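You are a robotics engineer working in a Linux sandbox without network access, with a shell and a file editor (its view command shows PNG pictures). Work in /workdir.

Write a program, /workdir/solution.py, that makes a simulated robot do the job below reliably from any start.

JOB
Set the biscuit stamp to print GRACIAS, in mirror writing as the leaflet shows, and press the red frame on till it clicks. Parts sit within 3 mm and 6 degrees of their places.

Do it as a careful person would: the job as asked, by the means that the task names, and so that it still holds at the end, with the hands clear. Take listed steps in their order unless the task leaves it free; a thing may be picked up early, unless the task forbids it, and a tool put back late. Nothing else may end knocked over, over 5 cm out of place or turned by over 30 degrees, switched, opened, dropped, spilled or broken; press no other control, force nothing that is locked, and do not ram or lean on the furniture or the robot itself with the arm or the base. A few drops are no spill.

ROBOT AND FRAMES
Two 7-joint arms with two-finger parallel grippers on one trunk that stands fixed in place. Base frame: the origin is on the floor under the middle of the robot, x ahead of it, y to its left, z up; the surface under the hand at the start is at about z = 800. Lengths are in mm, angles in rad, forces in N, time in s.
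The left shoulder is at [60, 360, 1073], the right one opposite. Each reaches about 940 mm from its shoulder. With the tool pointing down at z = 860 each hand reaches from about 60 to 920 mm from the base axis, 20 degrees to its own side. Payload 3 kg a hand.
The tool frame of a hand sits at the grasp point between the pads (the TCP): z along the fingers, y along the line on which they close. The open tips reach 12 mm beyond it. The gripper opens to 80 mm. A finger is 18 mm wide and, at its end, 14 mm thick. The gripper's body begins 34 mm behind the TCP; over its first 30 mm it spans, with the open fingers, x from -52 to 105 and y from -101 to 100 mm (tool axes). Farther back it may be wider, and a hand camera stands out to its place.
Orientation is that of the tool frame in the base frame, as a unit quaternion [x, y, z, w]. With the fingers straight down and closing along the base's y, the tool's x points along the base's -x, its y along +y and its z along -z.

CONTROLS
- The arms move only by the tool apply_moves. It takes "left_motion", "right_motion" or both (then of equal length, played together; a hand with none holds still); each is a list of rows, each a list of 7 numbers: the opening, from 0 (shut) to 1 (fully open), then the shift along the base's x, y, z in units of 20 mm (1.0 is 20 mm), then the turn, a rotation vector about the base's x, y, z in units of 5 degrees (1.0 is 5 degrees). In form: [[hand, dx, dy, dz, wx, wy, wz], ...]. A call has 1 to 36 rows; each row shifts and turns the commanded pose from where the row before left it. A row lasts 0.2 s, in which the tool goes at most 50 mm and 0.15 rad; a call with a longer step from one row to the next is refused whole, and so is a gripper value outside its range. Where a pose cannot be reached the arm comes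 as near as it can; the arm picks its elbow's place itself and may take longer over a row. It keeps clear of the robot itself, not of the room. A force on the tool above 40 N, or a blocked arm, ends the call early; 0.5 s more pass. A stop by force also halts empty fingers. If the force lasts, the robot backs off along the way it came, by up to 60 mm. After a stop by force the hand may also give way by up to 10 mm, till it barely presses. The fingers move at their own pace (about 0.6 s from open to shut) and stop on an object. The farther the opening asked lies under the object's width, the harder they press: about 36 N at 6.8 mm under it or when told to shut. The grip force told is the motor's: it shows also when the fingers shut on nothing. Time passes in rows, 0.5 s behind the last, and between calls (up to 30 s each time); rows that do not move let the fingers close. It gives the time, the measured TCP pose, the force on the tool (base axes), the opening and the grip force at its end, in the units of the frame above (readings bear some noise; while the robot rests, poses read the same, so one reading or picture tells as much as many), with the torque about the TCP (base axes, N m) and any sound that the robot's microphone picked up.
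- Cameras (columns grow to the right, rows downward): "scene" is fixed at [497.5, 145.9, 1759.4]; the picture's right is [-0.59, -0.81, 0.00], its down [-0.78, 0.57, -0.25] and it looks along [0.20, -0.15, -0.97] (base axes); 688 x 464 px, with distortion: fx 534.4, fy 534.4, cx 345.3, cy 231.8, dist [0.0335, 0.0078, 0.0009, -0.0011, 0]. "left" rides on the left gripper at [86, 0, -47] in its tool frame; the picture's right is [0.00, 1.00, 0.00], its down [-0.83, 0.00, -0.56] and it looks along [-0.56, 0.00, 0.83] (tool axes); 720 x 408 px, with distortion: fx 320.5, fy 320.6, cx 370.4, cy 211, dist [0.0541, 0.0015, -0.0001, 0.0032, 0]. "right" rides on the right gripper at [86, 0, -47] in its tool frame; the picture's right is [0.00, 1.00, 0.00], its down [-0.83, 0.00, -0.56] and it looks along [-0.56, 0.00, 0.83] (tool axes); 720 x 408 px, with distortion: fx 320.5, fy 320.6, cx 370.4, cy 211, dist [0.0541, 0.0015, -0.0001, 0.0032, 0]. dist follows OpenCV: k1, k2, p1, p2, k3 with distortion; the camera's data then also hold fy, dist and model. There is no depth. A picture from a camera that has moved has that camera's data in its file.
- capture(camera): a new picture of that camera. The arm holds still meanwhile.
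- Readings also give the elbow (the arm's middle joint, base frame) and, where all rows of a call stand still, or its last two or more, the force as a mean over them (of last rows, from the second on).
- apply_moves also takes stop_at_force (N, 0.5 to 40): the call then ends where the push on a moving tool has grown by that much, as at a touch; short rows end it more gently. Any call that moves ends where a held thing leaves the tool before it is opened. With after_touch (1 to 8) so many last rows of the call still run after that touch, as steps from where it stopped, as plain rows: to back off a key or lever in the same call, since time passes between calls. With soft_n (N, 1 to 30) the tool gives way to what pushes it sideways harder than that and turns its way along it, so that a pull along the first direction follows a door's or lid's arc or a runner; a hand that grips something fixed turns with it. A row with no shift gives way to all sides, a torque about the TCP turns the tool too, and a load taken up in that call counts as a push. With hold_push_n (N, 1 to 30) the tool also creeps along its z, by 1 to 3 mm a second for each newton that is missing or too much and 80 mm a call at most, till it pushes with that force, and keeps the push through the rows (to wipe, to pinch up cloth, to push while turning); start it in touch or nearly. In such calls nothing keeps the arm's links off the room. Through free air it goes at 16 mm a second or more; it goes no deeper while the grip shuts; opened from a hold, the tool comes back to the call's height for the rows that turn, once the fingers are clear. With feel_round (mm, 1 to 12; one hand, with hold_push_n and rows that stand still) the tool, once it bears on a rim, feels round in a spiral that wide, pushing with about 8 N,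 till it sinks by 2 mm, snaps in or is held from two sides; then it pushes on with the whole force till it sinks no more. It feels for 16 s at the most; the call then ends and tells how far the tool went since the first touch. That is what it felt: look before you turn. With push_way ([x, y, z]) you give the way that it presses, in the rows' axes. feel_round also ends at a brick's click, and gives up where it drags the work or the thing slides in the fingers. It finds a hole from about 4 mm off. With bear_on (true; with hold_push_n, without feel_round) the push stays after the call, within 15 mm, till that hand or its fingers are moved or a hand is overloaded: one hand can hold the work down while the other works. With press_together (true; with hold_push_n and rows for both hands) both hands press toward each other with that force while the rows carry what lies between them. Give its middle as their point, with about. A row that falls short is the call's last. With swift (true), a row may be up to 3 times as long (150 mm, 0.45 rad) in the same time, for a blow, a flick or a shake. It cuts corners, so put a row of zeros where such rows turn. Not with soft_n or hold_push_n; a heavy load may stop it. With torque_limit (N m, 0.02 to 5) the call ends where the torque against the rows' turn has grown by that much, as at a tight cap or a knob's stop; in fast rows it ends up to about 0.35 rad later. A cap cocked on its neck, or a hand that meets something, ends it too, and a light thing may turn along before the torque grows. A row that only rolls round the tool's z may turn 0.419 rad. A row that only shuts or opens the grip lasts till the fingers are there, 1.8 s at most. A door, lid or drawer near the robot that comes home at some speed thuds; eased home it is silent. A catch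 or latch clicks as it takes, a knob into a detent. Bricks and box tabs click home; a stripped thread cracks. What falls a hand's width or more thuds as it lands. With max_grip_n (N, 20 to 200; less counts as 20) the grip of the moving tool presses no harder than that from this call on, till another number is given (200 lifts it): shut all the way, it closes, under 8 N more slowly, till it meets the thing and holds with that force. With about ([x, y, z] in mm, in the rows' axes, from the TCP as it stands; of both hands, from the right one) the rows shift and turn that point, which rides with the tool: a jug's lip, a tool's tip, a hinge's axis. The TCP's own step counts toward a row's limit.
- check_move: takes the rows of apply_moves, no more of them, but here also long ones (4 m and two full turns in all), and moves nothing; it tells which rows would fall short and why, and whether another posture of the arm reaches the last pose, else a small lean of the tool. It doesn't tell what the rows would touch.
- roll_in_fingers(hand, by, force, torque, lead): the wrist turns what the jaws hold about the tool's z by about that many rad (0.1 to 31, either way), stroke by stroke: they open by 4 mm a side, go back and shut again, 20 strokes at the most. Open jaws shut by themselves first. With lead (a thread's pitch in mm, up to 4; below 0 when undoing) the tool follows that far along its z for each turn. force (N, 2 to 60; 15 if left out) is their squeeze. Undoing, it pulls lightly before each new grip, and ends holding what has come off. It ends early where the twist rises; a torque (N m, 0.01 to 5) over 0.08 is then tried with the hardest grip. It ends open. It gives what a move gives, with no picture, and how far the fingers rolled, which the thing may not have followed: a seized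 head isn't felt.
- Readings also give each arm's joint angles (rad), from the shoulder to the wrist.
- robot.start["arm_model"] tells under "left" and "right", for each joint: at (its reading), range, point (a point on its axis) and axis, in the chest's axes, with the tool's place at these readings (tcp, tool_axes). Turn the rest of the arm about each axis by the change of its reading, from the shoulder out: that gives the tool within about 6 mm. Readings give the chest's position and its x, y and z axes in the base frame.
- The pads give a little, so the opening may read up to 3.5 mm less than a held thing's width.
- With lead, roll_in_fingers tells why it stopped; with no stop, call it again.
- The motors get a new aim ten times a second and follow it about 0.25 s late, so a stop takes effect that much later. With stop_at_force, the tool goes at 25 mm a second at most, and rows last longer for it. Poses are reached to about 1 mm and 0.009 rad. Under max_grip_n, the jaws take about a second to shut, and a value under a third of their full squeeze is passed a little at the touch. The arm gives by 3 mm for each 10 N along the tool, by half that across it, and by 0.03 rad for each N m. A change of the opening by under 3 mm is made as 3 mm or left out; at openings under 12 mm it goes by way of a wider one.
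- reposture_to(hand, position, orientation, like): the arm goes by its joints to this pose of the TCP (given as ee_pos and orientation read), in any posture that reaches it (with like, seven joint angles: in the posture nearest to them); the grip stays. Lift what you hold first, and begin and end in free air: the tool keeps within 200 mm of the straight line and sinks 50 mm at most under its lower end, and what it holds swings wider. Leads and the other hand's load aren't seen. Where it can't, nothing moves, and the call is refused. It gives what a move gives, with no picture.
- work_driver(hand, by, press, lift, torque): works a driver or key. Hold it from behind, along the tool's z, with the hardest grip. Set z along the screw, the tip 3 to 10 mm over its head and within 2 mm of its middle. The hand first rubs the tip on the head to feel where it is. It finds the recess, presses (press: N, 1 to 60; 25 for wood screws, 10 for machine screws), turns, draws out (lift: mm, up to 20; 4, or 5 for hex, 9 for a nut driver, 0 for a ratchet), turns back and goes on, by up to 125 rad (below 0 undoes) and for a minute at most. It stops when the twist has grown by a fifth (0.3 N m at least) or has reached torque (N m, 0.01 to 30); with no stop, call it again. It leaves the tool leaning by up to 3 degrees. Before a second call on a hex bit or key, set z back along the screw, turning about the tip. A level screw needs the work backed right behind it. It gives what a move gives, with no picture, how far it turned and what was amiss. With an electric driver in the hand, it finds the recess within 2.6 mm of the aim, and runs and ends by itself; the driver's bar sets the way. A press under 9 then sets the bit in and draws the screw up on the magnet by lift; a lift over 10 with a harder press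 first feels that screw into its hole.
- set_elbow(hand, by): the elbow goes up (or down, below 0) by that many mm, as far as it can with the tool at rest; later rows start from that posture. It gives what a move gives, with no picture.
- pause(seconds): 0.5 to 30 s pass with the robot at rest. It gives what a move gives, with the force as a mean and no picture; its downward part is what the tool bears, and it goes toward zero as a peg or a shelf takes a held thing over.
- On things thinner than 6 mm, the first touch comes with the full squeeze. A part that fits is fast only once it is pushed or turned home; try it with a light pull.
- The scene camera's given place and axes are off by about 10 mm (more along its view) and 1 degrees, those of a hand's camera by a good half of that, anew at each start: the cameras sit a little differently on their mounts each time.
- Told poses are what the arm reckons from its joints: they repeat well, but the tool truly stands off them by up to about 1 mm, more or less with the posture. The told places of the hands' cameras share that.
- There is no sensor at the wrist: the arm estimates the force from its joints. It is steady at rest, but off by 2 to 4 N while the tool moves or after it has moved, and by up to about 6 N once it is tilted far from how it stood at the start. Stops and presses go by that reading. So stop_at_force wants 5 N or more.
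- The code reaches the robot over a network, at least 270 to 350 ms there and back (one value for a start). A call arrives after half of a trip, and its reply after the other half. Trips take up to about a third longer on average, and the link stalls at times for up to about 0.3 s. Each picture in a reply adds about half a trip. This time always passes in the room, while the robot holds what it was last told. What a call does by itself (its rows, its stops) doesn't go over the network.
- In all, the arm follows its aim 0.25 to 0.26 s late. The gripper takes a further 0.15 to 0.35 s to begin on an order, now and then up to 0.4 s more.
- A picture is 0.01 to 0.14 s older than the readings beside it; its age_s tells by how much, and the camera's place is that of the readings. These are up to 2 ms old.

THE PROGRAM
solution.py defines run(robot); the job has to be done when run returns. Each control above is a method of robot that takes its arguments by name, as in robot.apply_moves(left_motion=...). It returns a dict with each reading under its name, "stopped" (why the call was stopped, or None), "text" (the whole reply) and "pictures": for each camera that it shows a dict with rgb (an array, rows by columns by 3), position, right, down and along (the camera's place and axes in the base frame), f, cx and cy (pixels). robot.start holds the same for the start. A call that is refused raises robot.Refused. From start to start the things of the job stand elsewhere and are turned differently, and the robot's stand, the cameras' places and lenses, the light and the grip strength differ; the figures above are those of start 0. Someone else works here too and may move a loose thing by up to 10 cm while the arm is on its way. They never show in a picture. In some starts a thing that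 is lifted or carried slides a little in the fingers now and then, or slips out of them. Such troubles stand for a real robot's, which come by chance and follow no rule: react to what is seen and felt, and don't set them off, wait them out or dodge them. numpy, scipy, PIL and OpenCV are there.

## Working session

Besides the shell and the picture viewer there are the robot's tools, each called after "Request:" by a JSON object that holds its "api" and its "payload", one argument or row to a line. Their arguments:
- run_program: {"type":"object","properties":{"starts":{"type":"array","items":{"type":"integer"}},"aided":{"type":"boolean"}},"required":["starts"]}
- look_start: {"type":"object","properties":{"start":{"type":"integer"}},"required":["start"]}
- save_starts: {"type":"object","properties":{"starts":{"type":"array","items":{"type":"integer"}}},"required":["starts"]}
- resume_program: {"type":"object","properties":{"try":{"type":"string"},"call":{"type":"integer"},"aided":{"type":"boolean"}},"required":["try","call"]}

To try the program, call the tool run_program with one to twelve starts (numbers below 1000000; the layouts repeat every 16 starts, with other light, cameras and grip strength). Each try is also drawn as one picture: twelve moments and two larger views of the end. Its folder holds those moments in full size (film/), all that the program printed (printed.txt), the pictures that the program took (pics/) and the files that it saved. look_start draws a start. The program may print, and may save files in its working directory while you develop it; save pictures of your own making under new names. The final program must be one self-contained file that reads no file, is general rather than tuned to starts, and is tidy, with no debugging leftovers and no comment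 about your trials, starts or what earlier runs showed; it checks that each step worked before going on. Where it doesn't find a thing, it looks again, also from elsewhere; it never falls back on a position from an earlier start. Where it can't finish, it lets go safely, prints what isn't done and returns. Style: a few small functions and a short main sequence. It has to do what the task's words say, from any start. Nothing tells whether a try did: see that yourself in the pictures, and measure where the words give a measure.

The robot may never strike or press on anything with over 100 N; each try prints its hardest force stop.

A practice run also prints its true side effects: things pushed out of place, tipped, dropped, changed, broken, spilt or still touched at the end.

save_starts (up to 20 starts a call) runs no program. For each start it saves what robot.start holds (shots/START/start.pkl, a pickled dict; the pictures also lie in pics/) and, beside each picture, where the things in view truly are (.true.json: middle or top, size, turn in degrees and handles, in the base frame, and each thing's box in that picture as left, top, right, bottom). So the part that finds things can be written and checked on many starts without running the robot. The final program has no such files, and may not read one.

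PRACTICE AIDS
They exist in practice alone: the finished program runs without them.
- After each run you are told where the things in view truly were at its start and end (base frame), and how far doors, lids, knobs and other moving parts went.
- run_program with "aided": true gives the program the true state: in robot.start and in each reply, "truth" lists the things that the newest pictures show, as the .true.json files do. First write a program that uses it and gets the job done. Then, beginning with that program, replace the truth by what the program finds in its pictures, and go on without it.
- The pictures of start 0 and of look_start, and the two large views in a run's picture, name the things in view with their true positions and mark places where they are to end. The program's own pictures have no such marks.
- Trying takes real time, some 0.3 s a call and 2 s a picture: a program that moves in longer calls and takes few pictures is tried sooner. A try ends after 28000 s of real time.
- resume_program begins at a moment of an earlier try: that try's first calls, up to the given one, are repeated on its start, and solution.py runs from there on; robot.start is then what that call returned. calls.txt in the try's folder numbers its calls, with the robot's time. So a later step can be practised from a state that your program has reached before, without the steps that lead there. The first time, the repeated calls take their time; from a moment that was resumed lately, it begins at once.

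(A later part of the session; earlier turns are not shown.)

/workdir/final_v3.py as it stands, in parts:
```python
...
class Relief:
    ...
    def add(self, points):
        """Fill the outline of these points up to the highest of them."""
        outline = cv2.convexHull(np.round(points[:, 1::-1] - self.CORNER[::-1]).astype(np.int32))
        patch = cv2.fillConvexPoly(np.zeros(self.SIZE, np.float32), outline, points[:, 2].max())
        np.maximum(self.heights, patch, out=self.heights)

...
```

View /workdir/runs/044_start403/film.png

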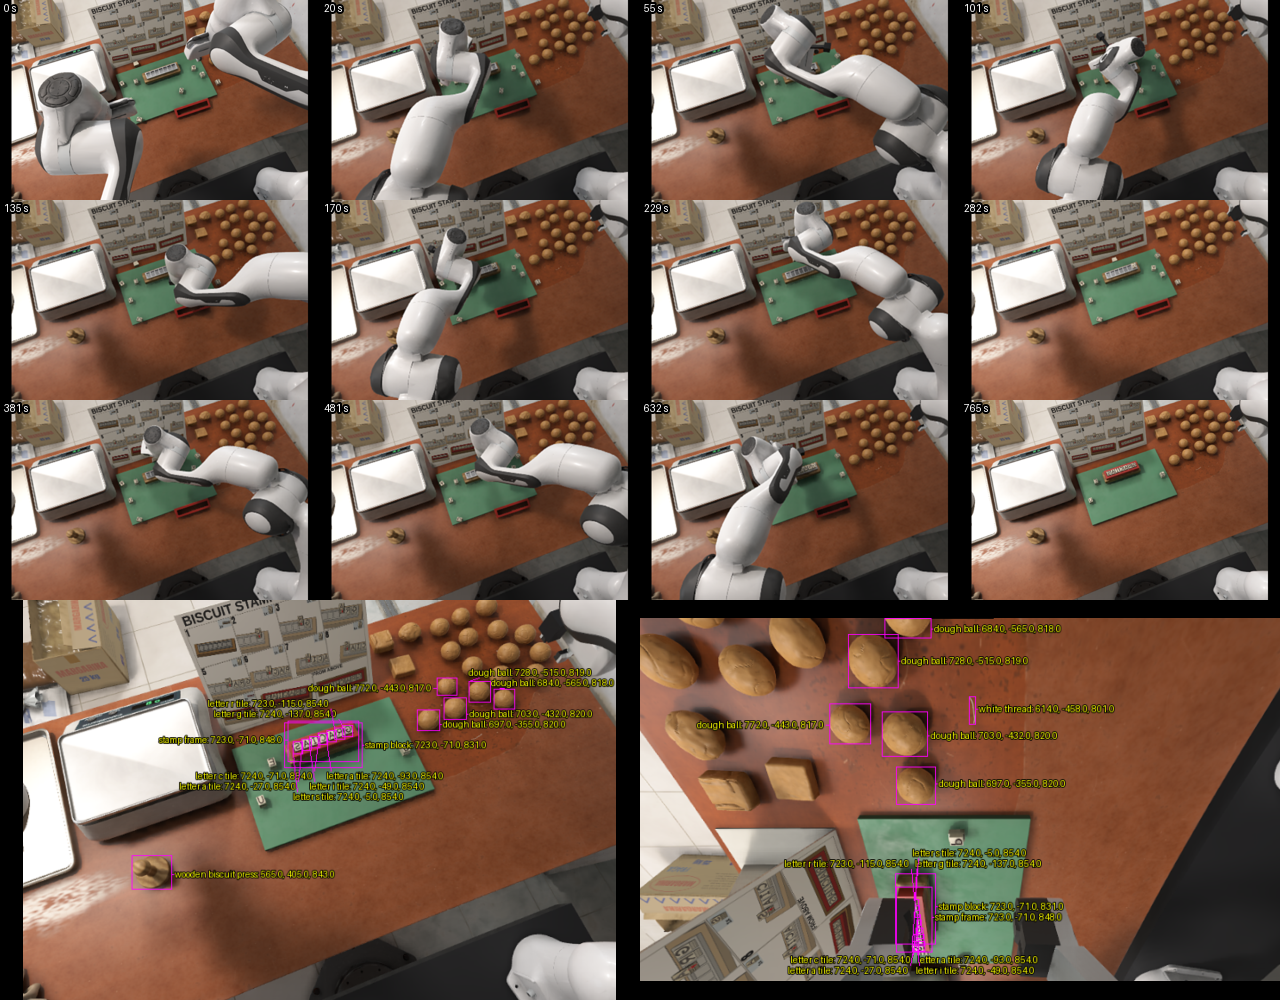

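Request:
{"api": "run_program", "payload": {
  "starts": [404,405,408,409,410,415]
}}

```text
start 404: the program ran to its end; ended at 520 s after 230 calls; force stops 1, the hardest at 41 N; side effects: none; picture: runs/047_start404/film.png
truly, at the start (base frame, mm): stamp block middle [720.0, -20.0, 831.0], turned -90.0 degrees; letter g tile middle [728.0, -238.0, 824.0], turned -176.0 degrees; letter r tile middle [763.0, 113.0, 824.0], turned 95.0 degrees; letter a tile middle [576.0, -122.0, 824.0], turned -36.0 degrees; letter c tile middle [656.0, 58.0, 824.0], turned 60.0 degrees; letter i tile middle [779.0, -253.0, 818.0], turned 27.0 degrees; letter a tile middle [758.0, 168.0, 824.0], turned 13.0 degrees; letter s tile middle [602.0, -309.0, 812.0], turned 27.0 degrees; stamp frame middle [563.0, -30.0, 822.0], turned 29.0 degrees; letter p tile middle [640.0, -210.0, 824.0], turned 92.0 degrees; wooden biscuit press middle [565.0, 455.0, 843.0], turned 90.0 degrees; letter u tile middle [635.0, 170.0, 824.0], turned -87.0 degrees; dough ball middle [697.0, -305.0, 820.0]; weighing scale middle [838.0, 400.0, 858.0], turned 90.0 degrees; small green board middle [660.0, -20.0, 806.0], turned -90.0 degrees; white thread middle [614.0, -408.0, 801.0]
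truly, at the end (base frame, mm): stamp block middle [724.0, -18.0, 831.0], turned -90.0 degrees; letter g tile middle [724.0, -84.0, 854.0], turned -90.0 degrees; letter r tile middle [723.0, -62.0, 854.0], turned -90.0 degrees; letter a tile middle [724.0, -40.0, 854.0], turned -90.0 degrees; letter c tile middle [724.0, -18.0, 854.0], turned -90.0 degrees; letter i tile middle [724.0, 3.0, 854.0], turned -90.0 degrees; letter a tile middle [723.0, 25.0, 854.0], turned -90.0 degrees; letter s tile middle [724.0, 47.0, 854.0], turned 90.0 degrees; stamp frame middle [724.0, -18.0, 848.0], turned 90.0 degrees; dough ball middle [684.0, -515.0, 818.0]; dough ball middle [728.0, -465.0, 819.0]; dough ball middle [703.0, -383.0, 820.0]; white thread middle [614.0, -408.0, 801.0]; dough ball middle [749.0, -541.0, 820.0]; weighing scale middle [838.0, 400.0, 858.0], turned 90.0 degrees; dough ball middle [772.0, -393.0, 817.0]
Done: the word is set and the frame has clicked on.

start 405: the program ran to its end; ended at 550 s after 244 calls; force stops 0; side effects: none; picture: runs/047_start405/film.png
truly, at the start (base frame, mm): stamp block middle [720.0, -120.0, 831.0], turned -90.0 degrees; letter g tile middle [577.0, -236.0, 824.0], turned 112.0 degrees; letter r tile middle [787.0, -13.0, 824.0], turned -129.0 degrees; letter a tile middle [647.0, -366.0, 812.0], turned -145.0 degrees; letter c tile middle [655.0, 13.0, 824.0], turned 142.0 degrees; letter i tile middle [784.0, -357.0, 809.0], turned -37.0 degrees; letter a tile middle [544.0, -32.0, 824.0], turned 89.0 degrees; letter s tile middle [781.0, -291.0, 824.0], turned -104.0 degrees; stamp frame middle [478.0, -179.0, 810.0], turned 94.0 degrees; letter p tile middle [640.0, -310.0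, 824.0], turned 92.0 degrees; small green board middle [660.0, -120.0, 806.0], turned -90.0 degrees; dough ball middle [697.0, -405.0, 820.0]; dough ball middle [703.0, -482.0, 820.0]; wooden biscuit press middle [565.0, 355.0, 843.0], turned 90.0 degrees; white thread middle [614.0, -508.0, 801.0]; letter u tile middle [635.0, 70.0, 824.0], turned -87.0 degrees
truly, at the end (base frame, mm): stamp block middle [722.0, -119.0, 831.0], turned -90.0 degrees; letter g tile middle [722.0, -185.0, 854.0], turned -90.0 degrees; letter r tile middle [722.0, -163.0, 854.0], turned -90.0 degrees; letter a tile middle [721.0, -76.0, 854.0], turned -90.0 degrees; letter c tile middle [722.0, -119.0, 854.0], turned -90.0 degrees; letter i tile middle [722.0, -97.0, 854.0], turned 90.0 degrees; letter a tile middle [722.0, -141.0, 854.0], turned -90.0 degrees; letter s tile middle [721.0, -53.0, 854.0], turned -90.0 degrees; stamp frame middle [722.0, -119.0, 848.0], turned 90.0 degrees; dough ball middle [703.0, -482.0, 820.0]; dough ball middle [697.0, -405.0, 820.0]; white thread middle [614.0, -508.0, 801.0]; wooden biscuit press middle [565.0, 355.0, 843.0], turned 90.0 degrees; dough ball middle [728.0, -565.0, 819.0]; dough ball middle [684.0, -615.0, 818.0]; dough ball middle [772.0, -493.0, 817.0]
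Done: the word is set and the frame has clicked on.

start 408: the program ran to its end; ended at 571 s after 245 calls; force stops 0; side effects: none; picture: runs/047_start408/film.png
truly, at the start (base frame, mm): stamp block middle [720.0, -120.0, 831.0], turned -90.0 degrees; letter g tile middle [622.0, -238.0, 824.0], turned 61.0 degrees; letter r tile middle [606.0, -92.0, 824.0], turned -36.0 degrees; letter a tile middle [656.0, -367.0, 809.0], turned 143.0 degrees; letter c tile middle [769.0, 1.0, 824.0], turned 77.0 degrees; letter i tile middle [815.0, -280.0, 813.0], turned 97.0 degrees; letter a tile middle [677.0, 55.0, 824.0], turned -2.0 degrees; letter s tile middle [609.0, -179.0, 824.0], turned -3.0 degrees; stamp frame middle [487.0, -10.0, 817.0], turned -65.0 degrees; letter p tile middle [640.0, -310.0, 824.0], turned 92.0 degrees; dough ball middle [697.0, -405.0, 820.0]; small green board middle [660.0, -120.0, 806.0], turned -90.0 degrees; dough ball middle [703.0, -482.0, 820.0]; white thread middle [614.0, -508.0, 801.0]; dough ball middle [772.0, -493.0, 817.0]; wooden biscuit press middle [565.0, 355.0, 843.0], turned 90.0 degrees
truly, at the end (base frame, mm): stamp block middle [721.0, -120.0, 831.0], turned -90.0 degrees; letter g tile middle [721.0, -186.0, 854.0], turned -90.0 degrees; letter r tile middle [721.0, -164.0, 854.0], turned -91.0 degrees; letter a tile middle [722.0, -75.0, 854.0], turned -90.0 degrees; letter c tile middle [722.0, -120.0, 854.0], turned -90.0 degrees; letter i tile middle [722.0, -97.0, 854.0], turned -90.0 degrees; letter a tile middle [721.0, -141.0, 854.0], turned -89.0 degrees; letter s tile middle [722.0, -54.0, 854.0], turned 90.0 degrees; stamp frame middle [721.0, -120.0, 848.0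], turned -90.0 degrees; dough ball middle [703.0, -482.0, 820.0]; dough ball middle [697.0, -405.0, 820.0]; white thread middle [614.0, -508.0, 801.0]; wooden biscuit press middle [565.0, 355.0, 843.0], turned 90.0 degrees; dough ball middle [728.0, -565.0, 819.0]; dough ball middle [684.0, -615.0, 818.0]; dough ball middle [772.0, -493.0, 817.0]
Done: the word is set and the frame has clicked on.

start 409: the program ran to its end; ended at 560 s after 232 calls; force stops 0; side effects: none; picture: runs/047_start409/film.png
truly, at the start (base frame, mm): stamp block middle [770.0, -70.0, 831.0], turned -90.0 degrees; letter g tile middle [630.0, -338.0, 812.0], turned 72.0 degrees; letter r tile middle [623.0, -26.0, 824.0], turned 32.0 degrees; letter a tile middle [680.0, -321.0, 812.0], turned 146.0 degrees; letter c tile middle [803.0, 113.0, 824.0], turned -28.0 degrees; letter i tile middle [797.0, -260.0, 824.0], turned -172.0 degrees; letter a tile middle [816.0, 64.0, 824.0], turned 135.0 degrees; letter s tile middle [686.0, -141.0, 824.0], turned -2.0 degrees; stamp frame middle [557.0, -7.0, 817.0], turned 90.0 degrees; wooden biscuit press middle [615.0, 405.0, 843.0], turned 90.0 degrees; letter p tile middle [690.0, -260.0, 824.0], turned 92.0 degrees; letter u tile middle [685.0, 120.0, 824.0], turned -87.0 degrees; weighing scale middle [888.0, 350.0, 858.0], turned 90.0 degrees; letter e tile middle [770.0, 65.0, 824.0], turned -91.0 degrees; dough ball middle [747.0, -355.0, 820.0]; white thread middle [664.0, -458.0, 801.0]
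truly, at the end (base frame, mm): stamp block middle [771.0, -70.0, 831.0], turned -90.0 degrees; letter g tile middle [772.0, -136.0, 854.0], turned -90.0 degrees; letter r tile middle [772.0, -114.0, 854.0], turned -90.0 degrees; letter a tile middle [772.0, -92.0, 854.0], turned -89.0 degrees; letter c tile middle [772.0, -71.0, 854.0], turned -90.0 degrees; letter i tile middle [772.0, -48.0, 854.0], turned -90.0 degrees; letter a tile middle [772.0, -26.0, 854.0], turned -90.0 degrees; letter s tile middle [772.0, -4.0, 854.0], turned -90.0 degrees; stamp frame middle [771.0, -70.0, 848.0], turned 90.0 degrees; wooden biscuit press middle [615.0, 405.0, 843.0], turned 90.0 degrees; white thread middle [664.0, -458.0, 801.0]; dough ball middle [753.0, -432.0, 820.0]; dough ball middle [734.0, -565.0, 818.0]; dough ball middle [778.0, -515.0, 819.0]; dough ball middle [747.0, -355.0, 820.0]; dough ball middle [799.0, -590.0, 820.0]
Trouble: the frame is not where it was
Done: the word is set and the frame has clicked on.

start 410: the program ran to its end; ended at 495 s after 223 calls; force stops 0; side effects: none; picture: runs/047_start410/film.png
truly, at the start (base frame, mm): stamp block middle [501.0, -108.0, 830.0], turned 163.0 degrees; letter g tile middle [743.0, -305.0, 824.0], turned -54.0 degrees; letter r tile middle [590.0, 78.0, 824.0], turned -136.0 degrees; letter a tile middle [694.0, -355.0, 816.0], turned -1.0 degrees; letter c tile middle [665.0, 27.0, 824.0], turned -37.0 degrees; letter i tile middle [702.0, -311.0, 824.0], turned -175.0 degrees; letter a tile middle [629.0, -13.0, 824.0], turned 94.0 degrees; letter s tile middle [582.0, -380.0, 812.0], turned -77.0 degrees; stamp frame middle [518.0, -251.0, 822.0], turned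 43.0 degrees; letter u tile middle [635.0, 70.0, 824.0], turned -87.0 degrees; letter e tile middle [720.0, 15.0, 824.0], turned -91.0 degrees; letter p tile middle [640.0, -310.0, 824.0], turned 92.0 degrees; dough ball middle [697.0, -405.0, 820.0]; weighing scale middle [838.0, 300.0, 858.0], turned 90.0 degrees; dough ball middle [703.0, -483.0, 820.0]; white thread middle [614.0, -508.0, 801.0]
truly, at the end (base frame, mm): stamp block middle [620.0, -80.0, 831.0], turned -180.0 degrees; letter g tile middle [686.0, -80.0, 854.0], turned 0.0 degrees; letter r tile middle [664.0, -80.0, 854.0], turned 0.0 degrees; letter a tile middle [576.0, -80.0, 854.0], turned 1.0 degrees; letter c tile middle [620.0, -80.0, 854.0], turned 0.0 degrees; letter i tile middle [598.0, -80.0, 854.0], turned -180.0 degrees; letter a tile middle [643.0, -80.0, 854.0], turned 0.0 degrees; letter s tile middle [554.0, -80.0, 854.0], turned -1.0 degrees; stamp frame middle [620.0, -80.0, 848.0], turned 0.0 degrees; dough ball middle [703.0, -483.0, 820.0]; dough ball middle [697.0, -405.0, 820.0]; white thread middle [614.0, -508.0, 801.0]; wooden biscuit press middle [565.0, 355.0, 843.0], turned 90.0 degrees; dough ball middle [728.0, -565.0, 819.0]; dough ball middle [684.0, -615.0, 818.0]; dough ball middle [772.0, -493.0, 817.0]
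Done: the word is set and the frame has clicked on.

start 415: the program ran to its end; ended at 501 s after 224 calls; force stops 1, the hardest at 42 N; side effects: none; picture: runs/047_start415/film.png
truly, at the start (base frame, mm): stamp block middle [712.0, -27.0, 831.0], turned -91.0 degrees; letter g tile middle [682.0, -167.0, 824.0], turned -83.0 degrees; letter r tile middle [604.0, 124.0, 824.0], turned 142.0 degrees; letter a tile middle [648.0, -117.0, 824.0], turned 25.0 degrees; letter c tile middle [789.0, 7.0, 824.0], turned -53.0 degrees; letter i tile middle [742.0, -246.0, 824.0], turned -9.0 degrees; letter a tile middle [522.0, 97.0, 824.0], turned -39.0 degrees; letter s tile middle [763.0, -167.0, 824.0], turned -125.0 degrees; stamp frame middle [508.0, -132.0, 821.0], turned -112.0 degrees; letter p tile middle [628.0, -215.0, 824.0], turned 91.0 degrees; dough ball middle [697.0, -305.0, 820.0]; letter u tile middle [631.0, 165.0, 824.0], turned -89.0 degrees; dough ball middle [703.0, -383.0, 820.0]; small green board middle [652.0, -25.0, 806.0], turned -91.0 degrees; wooden biscuit press middle [565.0, 455.0, 843.0], turned 90.0 degrees; dough ball middle [772.0, -393.0, 817.0]
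truly, at the end (base frame, mm): stamp block middle [715.0, -28.0, 831.0], turned -91.0 degrees; letter g tile middle [714.0, -94.0, 854.0], turned -91.0 degrees; letter r tile middle [715.0, -72.0, 854.0], turned -91.0 degrees; letter a tile middle [716.0, 16.0, 854.0], turned -91.0 degrees; letter c tile middle [715.0, -28.0, 854.0], turned -90.0 degrees; letter i tile middle [716.0, -6.0, 854.0], turned -91.0 degrees; letter a tile middle [715.0, -50.0, 854.0], turned -90.0 degrees; letter s tile middle [717.0, 38.0, 854.0], turned -91.0 degrees; stamp frame middle [715.0, -28.0, 848.0], turned -91.0 degrees; wooden biscuit press middle [565.0, 455.0, 843.0], turned 90.0 degrees; dough ball middle [684.0, -515.0, 818.0]; dough ball middle [728.0, -465.0, 819.0]; dough ball middle [703.0, -383.0, 820.0]; white thread middle [614.0, -408.0, 801.0]; dough ball middle [749.0, -541.0, 820.0]; weighing scale middle [838.0, 400.0, 858.0], turned 90.0 degrees
Trouble: the tile slipped out of the fingers
Done: the word is set and the frame has clicked on.
```

```bash
cd /workdir; for r in 044_start403 047_start404 047_start415 047_start405 047_start408; do echo $r; tail -22 runs/$r/calls.txt | awk '{printf "%s:%s(%.1f) ", $1, substr($4,1,3), $2-p; p=$2} END{print ""}'; done; cat chk.py | head -30; cmp solution.py final_v3.py && echo same
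```

```text
044_start403
281:app(707.2) 282:app(6.6) 283:rep(1.8) 284:cap(0.4) 285:app(1.7) 286:app(2.7) 287:app(2.0) 288:app(1.4) 289:app(6.7) 290:cap(0.4) 291:app(2.6) 292:app(1.6) 293:app(1.5) 294:app(3.3) 295:app(4.1) 296:app(4.0) 297:app(2.0) 298:app(1.6) 299:app(4.7) 300:rep(1.8) 301:cap(0.4) 302:app(6.0) 
047_start404
209:cap(464.0) 210:app(5.2) 211:cap(0.3) 212:app(7.4) 213:cap(0.3) 214:app(1.9) 215:app(2.9) 216:app(2.0) 217:app(1.5) 218:app(3.5) 219:cap(0.3) 220:app(2.6) 221:app(1.8) 222:app(1.4) 223:app(3.6) 224:app(4.1) 225:app(3.2) 226:app(1.6) 227:app(1.5) 228:app(4.2) 229:cap(0.4) 230:app(5.7) 
047_start415
203:app(453.4) 204:app(4.6) 205:rep(1.0) 206:cap(0.3) 207:app(1.7) 208:app(2.6) 209:app(2.0) 210:app(1.4) 211:app(2.2) 212:cap(0.3) 213:app(2.7) 214:app(1.6) 215:app(1.4) 216:app(3.5) 217:app(4.0) 218:app(3.5) 219:app(1.6) 220:app(1.4) 221:app(4.2) 222:rep(1.1) 223:cap(0.3) 224:app(6.0) 
047_start405
223:rep(501.8) 224:cap(0.4) 225:app(5.4) 226:rep(1.4) 227:cap(0.4) 228:app(1.8) 229:app(2.7) 230:app(1.9) 231:app(1.5) 232:app(2.9) 233:cap(0.4) 234:app(2.5) 235:app(1.7) 236:app(1.6) 237:app(3.4) 238:app(4.1) 239:app(2.3) 240:app(1.5) 241:app(4.8) 242:rep(1.4) 243:cap(0.4) 244:app(5.8) 
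047_start408
224:app(521.5) 225:cap(0.4) 226:app(5.1) 227:cap(0.3) 228:app(4.6) 229:cap(0.4) 230:app(1.8) 231:app(2.6) 232:app(2.1) 233:app(1.4) 234:app(2.9) 235:cap(0.4) 236:app(2.5) 237:app(1.8) 238:app(1.5) 239:app(3.5) 240:app(4.1) 241:app(2.0) 242:app(1.4) 243:app(4.5) 244:cap(0.4) 245:app(5.7) 
import numpy as np
# end places as told after the runs: block, then G R A C I A S in pocket order, then frame (x, y, z, yaw)
E = {
304: [(767,-18,831,-89),(767,-84,854,-89),(767,-62,854,-90),(767,-40,854,-89),(767,-19,854,-89),(766,4,854,-90),(766,26,854,-89),(766,48,854,-90),(767,-18,848,-89)],
305: [(531,69,831,90),(531,135,854,90),(531,113,854,90),(531,91,854,90),(531,69,854,89),(532,47,854,-90),(531,25,854,90),(531,3,854,89),(531,69,848,90)],
306: [(772,-119,831,-90),(772,-185,854,-90),(772,-163,854,-90),(772,-141,854,-90),(772,-120,854,-90),(772,-98,854,90),(771,-76,854,-89),(771,-54,854,-89),(772,-119,848,90)],
307: [(622,-31,831,-105),(604,-95,854,-105),(610,-74,854,-105),(616,-52,854,-105),(622,-31,854,-105),(627,-10,854,75),(633,11,854,-105),(639,33,854,-105),(622,-31,848,75)],
308: [(722,-19,831,-90),(722,-84,854,-90),(722,-63,854,-90),(722,-41,854,-92),(722,-19,854,-91),(722,3,854,-91),(722,25,854,-91),(723,47,854,90),(722,-19,848,90)],
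309: [(723,-120,831,-90),(723,-185,854,-90),(723,-164,854,-90),(723,-141,854,-90),(723,-119,854,-90),(724,-97,854,90),(724,-75,854,-90),(724,-54,854,-90),(723,-120,848,90)],
310: [(581,54,831,92),(579,120,854,92),(580,98,854,92),(581,76,854,92),(582,54,854,91),(582,32,854,-88),(584,10,854,92),(584,-12,854,92),(581,54,848,-88)],
311: [(630,71,831,90),(630,137,854,90),(630,115,854,90),(630,93,854,90),(630,71,854,90),(630,49,854,90),(630,27,854,90),(630,5,854,90),(630,71,848,90)],
312: [(721,-119,831,-91),(721,-185,854,-90),(721,-163,854,-91),(722,-141,854,-91),(722,-119,854,-90),(722,-97,854,-91),(722,-75,854,-90),(722,-53,854,89),(721,-119,848,-91)],
313: [(772,-69,831,-90),(772,-135,854,-90),(772,-113,854,-91),(773,-91,854,-90),(772,-69,854,-90),(773,-47,854,-90),(773,-25,854,-91),(772,-3,854,-91),(772,-69,848,90)]}
for s, (b, *parts) in E.items():
    a = np.radians(b[3]); want = [(x, 23) for x in range(66, -67, -22)] + [(0, 17)]
    d = [np.linalg.norm(np.subtract(p[:3], np.add(b[:3], (x*np.cos(a), x*np.sin(a), z)))) for p, (x, z) in zip(parts, want)]
    t = [abs((p[3]-b[3]+m/2) % m - m/2) for p, m in zip(parts, (360,360,360,360,180,360,180,180))]
    print(s, 'worst %.1f mm %.0f deg' % (max(d), max(t)))
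same
```

```bash
cd /workdir; cat > solution.py <<'E'
def run(robot):
    s = robot.start
    print(s.get("stopped"))
    print([l[:110] for l in s.get("text", "").split("\n") if any(w in l for w in ("heard", "_force", "ee_pos", "width"))])
E
```

```text
(no output)
```

Request:
{"api": "resume_program", "payload": {
  "try": "047_start415",
  "call": 218
}}

```text
start 415: the program ran to its end; ended at 486 s after 0 calls; force stops 1, the hardest at 42 N; side effects: ls frame is still touched; picture: runs/048_start415/film.png
truly, at the start (base frame, mm): stamp block middle [712.0, -27.0, 831.0], turned -91.0 degrees; letter g tile middle [682.0, -167.0, 824.0], turned -83.0 degrees; letter r tile middle [604.0, 124.0, 824.0], turned 142.0 degrees; letter a tile middle [648.0, -117.0, 824.0], turned 25.0 degrees; letter c tile middle [789.0, 7.0, 824.0], turned -53.0 degrees; letter i tile middle [742.0, -246.0, 824.0], turned -9.0 degrees; letter a tile middle [522.0, 97.0, 824.0], turned -39.0 degrees; letter s tile middle [763.0, -167.0, 824.0], turned -125.0 degrees; stamp frame middle [508.0, -132.0, 821.0], turned -112.0 degrees; letter p tile middle [628.0, -215.0, 824.0], turned 91.0 degrees; dough ball middle [697.0, -305.0, 820.0]; letter u tile middle [631.0, 165.0, 824.0], turned -89.0 degrees; dough ball middle [703.0, -383.0, 820.0]; small green board middle [652.0, -25.0, 806.0], turned -91.0 degrees; wooden biscuit press middle [565.0, 455.0, 843.0], turned 90.0 degrees; dough ball middle [772.0, -393.0, 817.0]
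truly, at the end (base frame, mm): stamp block middle [715.0, -28.0, 831.0], turned -91.0 degrees; letter g tile middle [714.0, -94.0, 854.0], turned -91.0 degrees; letter r tile middle [715.0, -72.0, 854.0], turned -91.0 degrees; letter a tile middle [716.0, 16.0, 854.0], turned -91.0 degrees; letter c tile middle [715.0, -28.0, 854.0], turned -90.0 degrees; letter i tile middle [716.0, -6.0, 854.0], turned -91.0 degrees; letter a tile middle [715.0, -50.0, 854.0], turned -90.0 degrees; letter s tile middle [717.0, 38.0, 854.0], turned -91.0 degrees; stamp frame middle [715.0, -28.0, 848.0], turned -91.0 degrees; small green board middle [653.0, -25.0, 806.0], turned -91.0 degrees; letter e tile middle [715.0, 108.0, 824.0], turned -92.0 degrees; stamp leaflet middle [925.0, -10.0, 933.0], turned -90.0 degrees; letter p tile middle [629.0, -215.0, 824.0], turned 91.0 degrees; letter u tile middle [631.0, 165.0, 824.0], turned -89.0 degrees; dough ball middle [697.0, -305.0, 820.0]; dough ball middle [684.0, -515.0, 818.0]
stopped in row 14 (left hand): the force on the tool passed its limit at 42 N (the readings are from after the stop); the commanded pose is now the measured one
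['left_ee_pos: [715.4, -26.3, 863.5]', 'left_force: [-2.7, 0.7, 4.0]', 'left_width: 42.9', 'left_grip_force: 40.2', 'right_ee_pos: [620.1, -479.8, 1130.0]', 'right_force: [-2.1, 1.3, -0.9]', 'right_width: 33.7', 'right_grip_force: 0.0', 'heard: snap']
```

```bash
cd /workdir && cp final_v3.py solution.py
```

```text
(no output)
```

Request:
{"api": "run_program", "payload": {
  "starts": [422,423,427,428,429]
}}

```text
start 422: the program ran to its end; ended at 607 s after 245 calls; force stops 0; side effects: none; picture: runs/049_start422/film.png
truly, at the start (base frame, mm): stamp block middle [530.0, 70.0, 831.0], turned 90.0 degrees; letter g tile middle [495.0, 254.0, 824.0], turned -1.0 degrees; letter r tile middle [475.0, -13.0, 824.0], turned 153.0 degrees; letter a tile middle [627.0, 326.0, 812.0], turned -113.0 degrees; letter c tile middle [723.0, -91.0, 824.0], turned -53.0 degrees; letter i tile middle [676.0, 337.0, 812.0], turned -5.0 degrees; letter a tile middle [495.0, -141.0, 824.0], turned 77.0 degrees; letter s tile middle [476.0, 320.0, 809.0], turned -146.0 degrees; stamp frame middle [758.0, 197.0, 810.0], turned 87.0 degrees; weighing scale middle [412.0, -350.0, 858.0], turned -90.0 degrees; letter p tile middle [610.0, 260.0, 824.0], turned -88.0 degrees; dough ball middle [553.0, 355.0, 820.0]; letter e tile middle [530.0, -65.0, 824.0], turned 89.0 degrees; letter u tile middle [615.0, -120.0, 824.0], turned 93.0 degrees; dough ball middle [547.0, 433.0, 820.0]; dough ball middle [478.0, 443.0, 817.0]
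truly, at the end (base frame, mm): stamp block middle [531.0, 70.0, 831.0], turned 90.0 degrees; letter g tile middle [530.0, 136.0, 854.0], turned 90.0 degrees; letter r tile middle [530.0, 114.0, 854.0], turned 90.0 degrees; letter a tile middle [531.0, 92.0, 854.0], turned 91.0 degrees; letter c tile middle [531.0, 70.0, 854.0], turned 90.0 degrees; letter i tile middle [531.0, 48.0, 854.0], turned -90.0 degrees; letter a tile middle [531.0, 26.0, 854.0], turned 90.0 degrees; letter s tile middle [531.0, 4.0, 854.0], turned -90.0 degrees; stamp frame middle [531.0, 70.0, 848.0], turned 90.0 degrees; dough ball middle [547.0, 433.0, 820.0]; wooden biscuit press middle [685.0, -405.0, 843.0], turned -90.0 degrees; dough ball middle [566.0, 565.0, 818.0]; dough ball middle [522.0, 515.0, 819.0]; dough ball middle [553.0, 355.0, 820.0]; dough ball middle [478.0, 443.0, 817.0]; dough ball middle [501.0, 591.0, 820.0]
truly, parts that move: scale tare key slides from 0 (shut) to 2 (open) mm: -0 at the start, -0 to -0 on the way, -0 at the end
Trouble: the tile slipped out of the fingers
Done: the word is set and the frame has clicked on.

start 423: the program ran to its end; ended at 799 s after 315 calls; force stops 0; side effects: none; picture: runs/049_start423/film.png
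truly, at the start (base frame, mm): stamp block middle [630.0, 70.0, 831.0], turned 90.0 degrees; letter g tile middle [729.0, 344.0, 812.0], turned -104.0 degrees; letter r tile middle [718.0, -71.0, 824.0], turned -175.0 degrees; letter a tile middle [536.0, 198.0, 809.0], turned 155.0 degrees; letter c tile middle [571.0, -123.0, 824.0], turned 171.0 degrees; letter i tile middle [724.0, 223.0, 824.0], turned -110.0 degrees; letter a tile middle [774.0, -135.0, 824.0], turned 171.0 degrees; letter s tile middle [768.0, 242.0, 824.0], turned 94.0 degrees; stamp frame middle [866.0, -12.0, 818.0], turned 14.0 degrees; weighing scale middle [512.0, -350.0, 858.0], turned -90.0 degrees; letter p tile middle [710.0, 260.0, 824.0], turned -88.0 degrees; letter e tile middle [630.0, -65.0, 824.0], turned 89.0 degrees; letter u tile middle [715.0, -120.0, 824.0], turned 93.0 degrees; small green board middle [690.0, 70.0, 806.0], turned 90.0 degrees; dough ball middle [653.0, 355.0, 820.0]; scale power key middle [384.0, -441.0, 865.0], slid to -0.0 (shut 0.0, open 2.0)
truly, at the end (base frame, mm): stamp block middle [631.0, 70.0, 831.0], turned 90.0 degrees; letter g tile middle [631.0, 136.0, 854.0], turned 91.0 degrees; letter r tile middle [631.0, 114.0, 854.0], turned 89.0 degrees; letter a tile middle [631.0, 26.0, 854.0], turned 90.0 degrees; letter c tile middle [631.0, 70.0, 854.0], turned 90.0 degrees; letter i tile middle [631.0, 48.0, 854.0], turned 90.0 degrees; letter a tile middle [631.0, 92.0, 854.0], turned 90.0 degrees; letter s tile middle [631.0, 4.0, 854.0], turned 90.0 degrees; stamp frame middle [631.0, 70.0, 848.0], turned 90.0 degrees; dough ball middle [622.0, 515.0, 819.0]; dough ball middle [647.0, 433.0, 820.0]; dough ball middle [578.0,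 443.0, 817.0]; weighing scale middle [512.0, -350.0, 858.0], turned -90.0 degrees; dough ball middle [545.0, 535.0, 819.0]; dough ball middle [666.0, 565.0, 818.0]; dough ball middle [601.0, 591.0, 820.0]
truly, parts that move: scale power key slides from 0 (shut) to 2 (open) mm: -0 at the start, -0 to -0 on the way, -0 at the end; scale tare key slides from 0 (shut) to 2 (open) mm: -0 at the start, -0 to -0 on the way, -0 at the end
Trouble: the tile slipped out of the fingers
Trouble: the tile slipped out of the fingers
Done: the word is set and the frame has clicked on.

start 427: the program ran to its end; ended at 719 s after 295 calls; force stops 0; side effects: none; picture: runs/049_start427/film.png
truly, at the start (base frame, mm): stamp block middle [728.0, 105.0, 831.0], turned -82.0 degrees; letter g tile middle [597.0, 322.0, 813.0], turned 133.0 degrees; letter r tile middle [502.0, 11.0, 824.0], turned 15.0 degrees; letter a tile middle [494.0, 219.0, 824.0], turned -63.0 degrees; letter c tile middle [451.0, -88.0, 824.0], turned 177.0 degrees; letter i tile middle [622.0, 345.0, 812.0], turned -40.0 degrees; letter a tile middle [595.0, -29.0, 824.0], turned 170.0 degrees; letter s tile middle [533.0, 112.0, 824.0], turned -13.0 degrees; stamp frame middle [650.0, 70.0, 822.0], turned 90.0 degrees; weighing scale middle [412.0, -350.0, 858.0], turned -90.0 degrees; letter u tile middle [615.0, -120.0, 824.0], turned 93.0 degrees; letter e tile middle [530.0, -65.0, 824.0], turned 89.0 degrees; dough ball middle [553.0, 355.0, 820.0]; letter p tile middle [610.0, 260.0, 824.0], turned -88.0 degrees; dough block middle [374.0, 359.0, 811.0]; stamp leaflet middle [325.0, 60.0, 933.0], turned 90.0 degrees
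truly, at the end (base frame, mm): stamp block middle [792.0, 129.0, 819.0], turned -90.0 degrees; letter g tile middle [792.0, 196.0, 842.0], turned 90.0 degrees; letter r tile middle [792.0, 174.0, 842.0], turned 90.0 degrees; letter a tile middle [792.0, 85.0, 842.0], turned 90.0 degrees; letter c tile middle [792.0, 130.0, 842.0], turned 90.0 degrees; letter i tile middle [792.0, 108.0, 842.0], turned -90.0 degrees; letter a tile middle [792.0, 151.0, 842.0], turned 90.0 degrees; letter s tile middle [792.0, 63.0, 842.0], turned 90.0 degrees; stamp frame middle [792.0, 129.0, 836.0], turned 90.0 degrees; wooden biscuit press middle [685.0, -405.0, 843.0], turned -90.0 degrees; dough ball middle [547.0, 433.0, 820.0]; dough ball middle [566.0, 565.0, 818.0]; dough ball middle [522.0, 515.0, 819.0]; dough ball middle [553.0, 355.0, 820.0]; dough ball middle [478.0, 443.0, 817.0]; dough ball middle [501.0, 591.0, 820.0]
Trouble: the tile slipped out of the fingers
Done: the word is set and the frame has clicked on.

start 428: the program ran to its end; ended at 567 s after 249 calls; force stops 0; side effects: none; picture: runs/049_start428/film.png
truly, at the start (base frame, mm): stamp block middle [526.0, 62.0, 831.0], turned 76.0 degrees; letter g tile middle [653.0, 355.0, 812.0], turned 10.0 degrees; letter r tile middle [714.0, 50.0, 824.0], turned 9.0 degrees; letter a tile middle [491.0, 217.0, 824.0], turned -42.0 degrees; letter c tile middle [667.0, -121.0, 824.0], turned 126.0 degrees; letter i tile middle [653.0, 196.0, 824.0], turned -180.0 degrees; letter a tile middle [462.0, -138.0, 824.0], turned 119.0 degrees; letter s tile middle [649.0, 314.0, 812.0], turned 70.0 degrees; stamp frame middle [761.0, 142.0, 819.0], turned 31.0 degrees; letter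 p tile middle [610.0, 260.0, 824.0], turned -88.0 degrees; weighing scale middle [412.0, -350.0, 858.0], turned -90.0 degrees; dough ball middle [553.0, 355.0, 820.0]; small green board middle [590.0, 70.0, 806.0], turned 90.0 degrees; letter u tile middle [615.0, -120.0, 824.0], turned 93.0 degrees; wooden biscuit press middle [685.0, -405.0, 843.0], turned -90.0 degrees; letter e tile middle [530.0, -65.0, 824.0], turned 89.0 degrees
truly, at the end (base frame, mm): stamp block middle [528.0, 61.0, 831.0], turned 76.0 degrees; letter g tile middle [544.0, 124.0, 854.0], turned 76.0 degrees; letter r tile middle [538.0, 103.0, 854.0], turned 76.0 degrees; letter a tile middle [533.0, 82.0, 854.0], turned 76.0 degrees; letter c tile middle [528.0, 60.0, 854.0], turned 76.0 degrees; letter i tile middle [522.0, 40.0, 854.0], turned 76.0 degrees; letter a tile middle [517.0, 18.0, 854.0], turned 76.0 degrees; letter s tile middle [512.0, -4.0, 854.0], turned -104.0 degrees; stamp frame middle [528.0, 61.0, 848.0], turned 76.0 degrees; wooden biscuit press middle [685.0, -405.0, 843.0], turned -90.0 degrees; dough ball middle [547.0, 433.0, 820.0]; dough ball middle [566.0, 565.0, 818.0]; dough ball middle [522.0, 515.0, 819.0]; dough ball middle [553.0, 355.0, 820.0]; dough ball middle [478.0, 443.0, 817.0]; dough ball middle [501.0, 591.0, 820.0]
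Trouble: the tile is not where it was
Done: the word is set and the frame has clicked on.

start 429: the program ran to its end; ended at 974 s after 381 calls; force stops 0; side effects: none; picture: runs/049_start429/film.png
truly, at the start (base frame, mm): stamp block middle [813.0, 38.0, 819.0], turned -90.0 degrees; letter g tile middle [603.0, 177.0, 824.0], turned -23.0 degrees; letter r tile middle [733.0, -158.0, 824.0], turned 163.0 degrees; letter a tile middle [658.0, 96.0, 824.0], turned 62.0 degrees; letter c tile middle [776.0, -154.0, 824.0], turned -55.0 degrees; letter i tile middle [648.0, 261.0, 812.0], turned 28.0 degrees; letter a tile middle [485.0, -146.0, 809.0], turned 105.0 degrees; letter s tile middle [544.0, 197.0, 824.0], turned 60.0 degrees; stamp frame middle [807.0, 252.0, 810.0], turned -93.0 degrees; dough ball middle [603.0, 305.0, 820.0]; letter p tile middle [660.0, 210.0, 824.0], turned -88.0 degrees; dough block middle [425.0, 309.0, 811.0]; weighing scale middle [462.0, -400.0, 858.0], turned -90.0 degrees; dough ball middle [597.0, 383.0, 820.0]; dough ball middle [528.0, 393.0, 817.0]; letter u tile middle [665.0, -170.0, 824.0], turned 92.0 degrees
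truly, at the end (base frame, mm): stamp block middle [589.0, 37.0, 831.0], turned -97.0 degrees; letter g tile middle [598.0, 102.0, 854.0], turned 83.0 degrees; letter r tile middle [595.0, 80.0, 854.0], turned 83.0 degrees; letter a tile middle [592.0, 58.0, 854.0], turned 83.0 degrees; letter c tile middle [590.0, 36.0, 854.0], turned 83.0 degrees; letter i tile middle [587.0, 14.0, 854.0], turned -97.0 degrees; letter a tile middle [584.0, -7.0, 854.0], turned 83.0 degrees; letter s tile middle [582.0, -29.0, 854.0], turned 83.0 degrees; stamp frame middle [589.0, 37.0, 848.0], turned -97.0 degrees; dough ball middle [616.0, 515.0, 818.0]; dough ball middle [572.0, 465.0, 819.0]; dough ball middle [551.0, 541.0, 820.0]; weighing scale middle [462.0, -400.0, 858.0], turned -90.0 degrees; dough ball middle [597.0, 383.0, 820.0]; wooden biscuit press middle [735.0, -455.0, 843.0], turned -90.0 degrees; dough ball middle [495.0, 485.0, 819.0]
truly, parts that move: scale tare key slides from 0 (shut) to 2 (open) mm: -0 at the start, -0 to -0 on the way, -0 at the end
Trouble: the block slipped out of the fingers
Trouble: the tile slipped out of the fingers
Trouble: the tile slipped out of the fingers
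Trouble: the tile is not where it was
Done: the word is set and the frame has clicked on.
```

```bash
cd /workdir && export OMP_NUM_THREADS=1 OPENBLAS_NUM_THREADS=1; cat > chk2.py <<'E'
import numpy as np, cv2, glob
E = {
407: [(631,70,831,90),(631,135,854,90),(631,113,854,89),(631,91,854,89),(631,69,854,90),(631,48,854,89),(631,25,854,90),(630,3,854,90),(631,70,848,90)],
400: [(766,-18,831,-89),(767,-84,854,-89),(767,-62,854,-89),(766,-40,854,-89),(766,-19,854,-89),(766,4,854,-89),(766,26,854,-89),(765,48,854,-89),(766,-18,848,-89)],
401: [(530,70,831,90),(530,136,854,90),(531,114,854,89),(531,92,854,89),(530,70,854,89),(531,48,854,-90),(531,26,854,89),(530,4,854,90),(530,70,848,90)],
402: [(779,-119,831,-90),(779,-185,854,-90),(779,-163,854,-90),(779,-141,854,-90),(779,-119,854,-90),(779,-96,854,90),(779,-75,854,-90),(779,-52,854,-90),(779,-119,848,90)],
403: [(723,-71,831,-90),(724,-137,854,-90),(723,-115,854,-91),(724,-93,854,-90),(724,-71,854,-90),(724,-49,854,90),(724,-27,854,-90),(724,-5,854,-90),(723,-71,848,-90)],
414: [(662,-39,831,90),(662,-104,854,-91),(661,-82,854,-90),(662,-60,854,-90),(662,-38,854,-90),(662,-16,854,-90),(662,5,854,-90),(662,28,854,-90),(662,-39,848,-90)],
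404: [(724,-18,831,-90),(724,-84,854,-90),(723,-62,854,-90),(724,-40,854,-90),(724,-18,854,-90),(724,3,854,-90),(723,25,854,-90),(724,47,854,90),(724,-18,848,90)],
405: [(722,-119,831,-90),(722,-185,854,-90),(722,-163,854,-90),(722,-141,854,-90),(722,-119,854,-90),(722,-97,854,90),(721,-76,854,-90),(721,-53,854,-90),(722,-119,848,90)],
408: [(721,-120,831,-90),(721,-186,854,-90),(721,-164,854,-91),(721,-141,854,-89),(722,-120,854,-90),(722,-97,854,-90),(722,-75,854,-90),(722,-54,854,90),(721,-120,848,-90)],
409: [(771,-70,831,-90),(772,-136,854,-90),(772,-114,854,-90),(772,-92,854,-89),(772,-71,854,-90),(772,-48,854,-90),(772,-26,854,-90),(772,-4,854,-90),(771,-70,848,90)],
410: [(620,-80,831,-180),(686,-80,854,0),(664,-80,854,0),(643,-80,854,0),(620,-80,854,0),(598,-80,854,-180),(576,-80,854,1),(554,-80,854,-1),(620,-80,848,0)],
415: [(715,-28,831,-91),(714,-94,854,-91),(715,-72,854,-91),(715,-50,854,-90),(715,-28,854,-90),(716,-6,854,-91),(716,16,854,-91),(717,38,854,-91),(715,-28,848,-91)],
422: [(531,70,831,90),(530,136,854,90),(530,114,854,90),(531,92,854,91),(531,70,854,90),(531,48,854,-90),(531,26,854,90),(531,4,854,-90),(531,70,848,90)],
423: [(631,70,831,90),(631,136,854,91),(631,114,854,89),(631,92,854,90),(631,70,854,90),(631,48,854,90),(631,26,854,90),(631,4,854,90),(631,70,848,90)],
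427: [(792,129,819,-90),(792,196,842,90),(792,174,842,90),(792,151,842,90),(792,130,842,90),(792,108,842,-90),(792,85,842,90),(792,63,842,90),(792,129,836,90)],
428: [(528,61,831,76),(544,124,854,76),(538,103,854,76),(533,82,854,76),(528,60,854,76),(522,40,854,76),(517,18,854,76),(512,-4,854,-104),(528,61,848,76)],
429: [(589,37,831,-97),(598,102,854,83),(595,80,854,83),(592,58,854,83),(590,36,854,83),(587,14,854,-97),(584,-7,854,83),(582,-29,854,83),(589,37,848,-97)]}
for s, (b, *parts) in E.items():
    yaw = b[3] if abs((parts[0][3]-b[3]+180) % 360-180) < 90 else b[3]+180
    a = np.radians(yaw); want = [(x, 23) for x in range(66, -67, -22)] + [(0, 17)]
    d = [np.linalg.norm(np.subtract(p[:3], np.add(b[:3], (x*np.cos(a), x*np.sin(a), z)))) for p, (x, z) in zip(parts, want)]
    t = [abs((p[3]-yaw+m/2) % m - m/2) for p, m in zip(parts, (360,360,360,360,180,360,180,180))]
    print(s, 'worst %.1f mm %.0f deg' % (max(d), max(t)))
ims=[]
for s in E:
    d=[p for p in sorted(glob.glob('runs/04[479]_start%d'%s))][-1]
    f=sorted(glob.glob(d+'/pics/*_left.png')+glob.glob(d+'/pics/*_right.png'),key=lambda p:int(p.split('/')[-1].split('_')[0]))[-1]
    im=cv2.resize(cv2.imread(f)[40:380,170:570],(300,255),interpolation=cv2.INTER_AREA); cv2.putText(im,str(s),(4,16),0,.55,(0,255,255),2); ims.append(im)
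while len(ims)%5: ims.append(ims[0]*0)
cv2.imwrite('v/a.png',np.concatenate([np.concatenate(ims[i:i+5],1) for i in range(0,len(ims),5)]))
E
rm -f v/a.png; python3 chk2.py; cmp solution.py final_v3.py && cmp solution.py runs/049_start429/solution.py && echo "solution.py is the tested file"; grep -n "open(\|pickle\|truth\|note(\|import os\|sleep" solution.py; grep -n "#" solution.py | grep -v "# -----"; grep -n "print(" solution.py
```

```text
407 worst 1.4 mm 1 deg
400 worst 1.0 mm 0 deg
401 worst 1.0 mm 1 deg
402 worst 1.0 mm 0 deg
403 worst 1.0 mm 1 deg
414 worst 1.4 mm 1 deg
404 worst 1.4 mm 0 deg
405 worst 1.4 mm 0 deg
408 worst 1.4 mm 1 deg
409 worst 1.4 mm 1 deg
410 worst 1.0 mm 1 deg
415 worst 0.8 mm 1 deg
422 worst 1.0 mm 1 deg
423 worst 0.0 mm 1 deg
427 worst 1.0 mm 0 deg
428 worst 1.0 mm 0 deg
429 worst 1.4 mm 0 deg
solution.py is the tested file
114:Cast = namedtuple("Cast", "board table blue")  # the warmth of board and table, and how blue the board is
287:POCKETS = range(66, -67, -22)  # the first letter is on the right, as a stamp prints mirrored
366:CLOSE = (8, 6, 4, 3, 2, 2)  # how many pixels edges are sought, step by step, in a close picture
527:STROKES = {  # the middle lines of the mirrored letters, as seen from above
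915:        # Rows count from the commanded pose, which is not told: it is averaged from the readings.
999:# The tool's pose on the part, and that pose once the pads have squared the part up.
1000:# A long part that is gripped off its middle may swing in the fingers and hang lower, by its sag.
1740:            print("Trouble:", trouble)
1747:        print("Not seen in their pockets:", " ".join(missing))
1749:        print("Not done: the frame is not pressed on.")
1751:        print("Done: the word is set and the frame has clicked on." if checked else "The frame has clicked on, unchecked by eye.")
```

View /workdir/v/a.png

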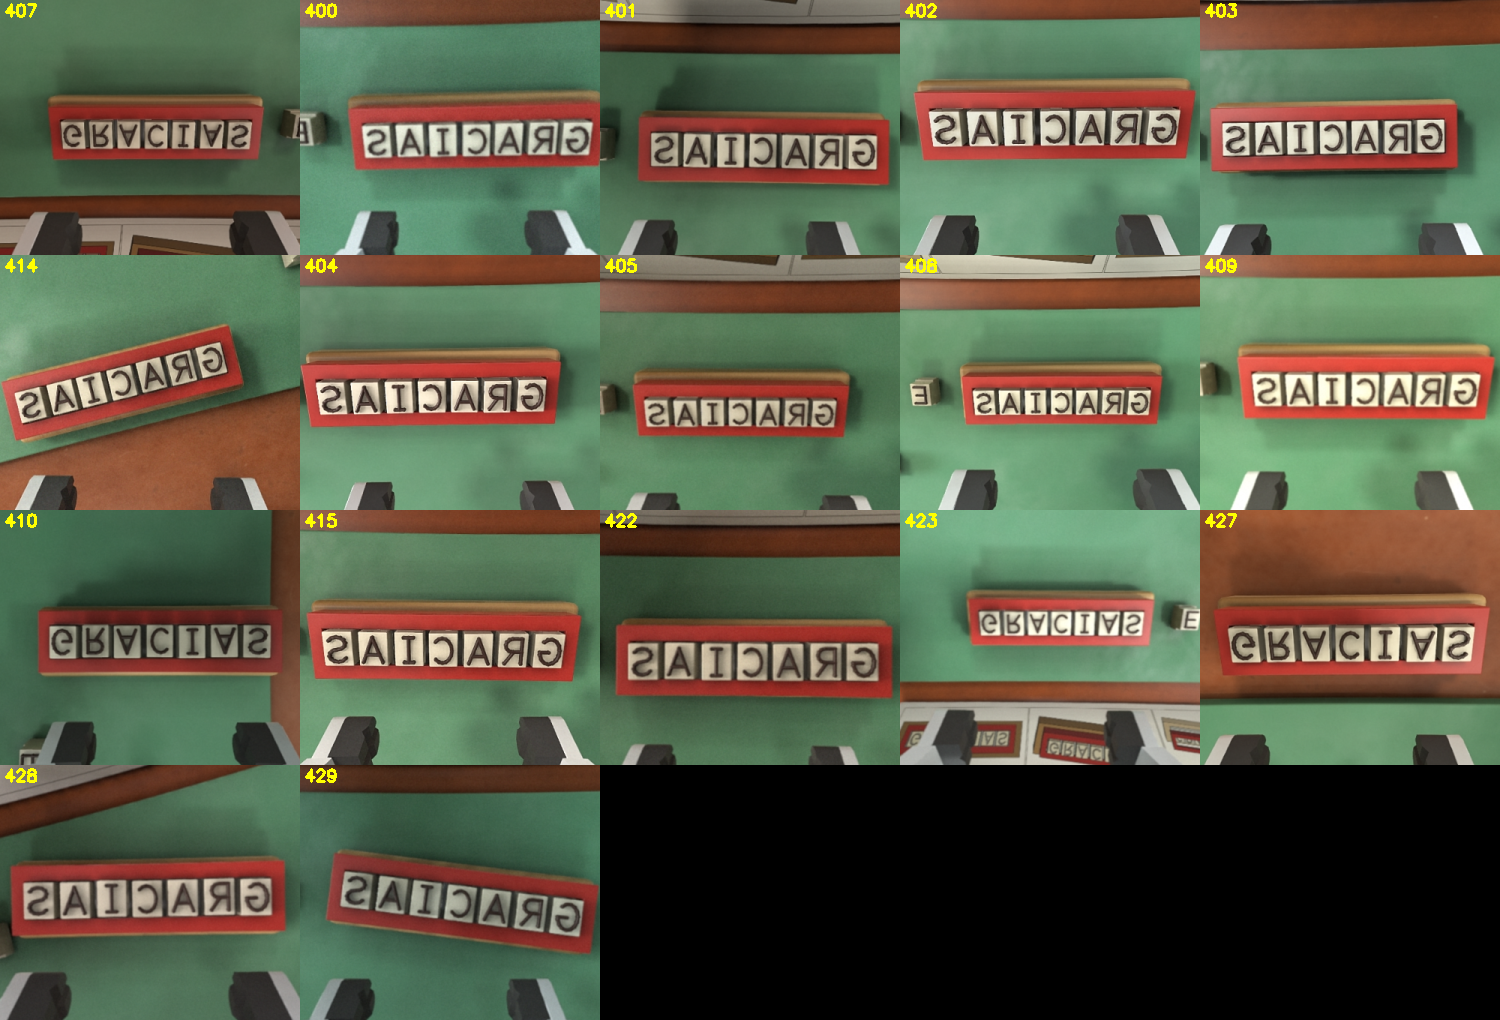

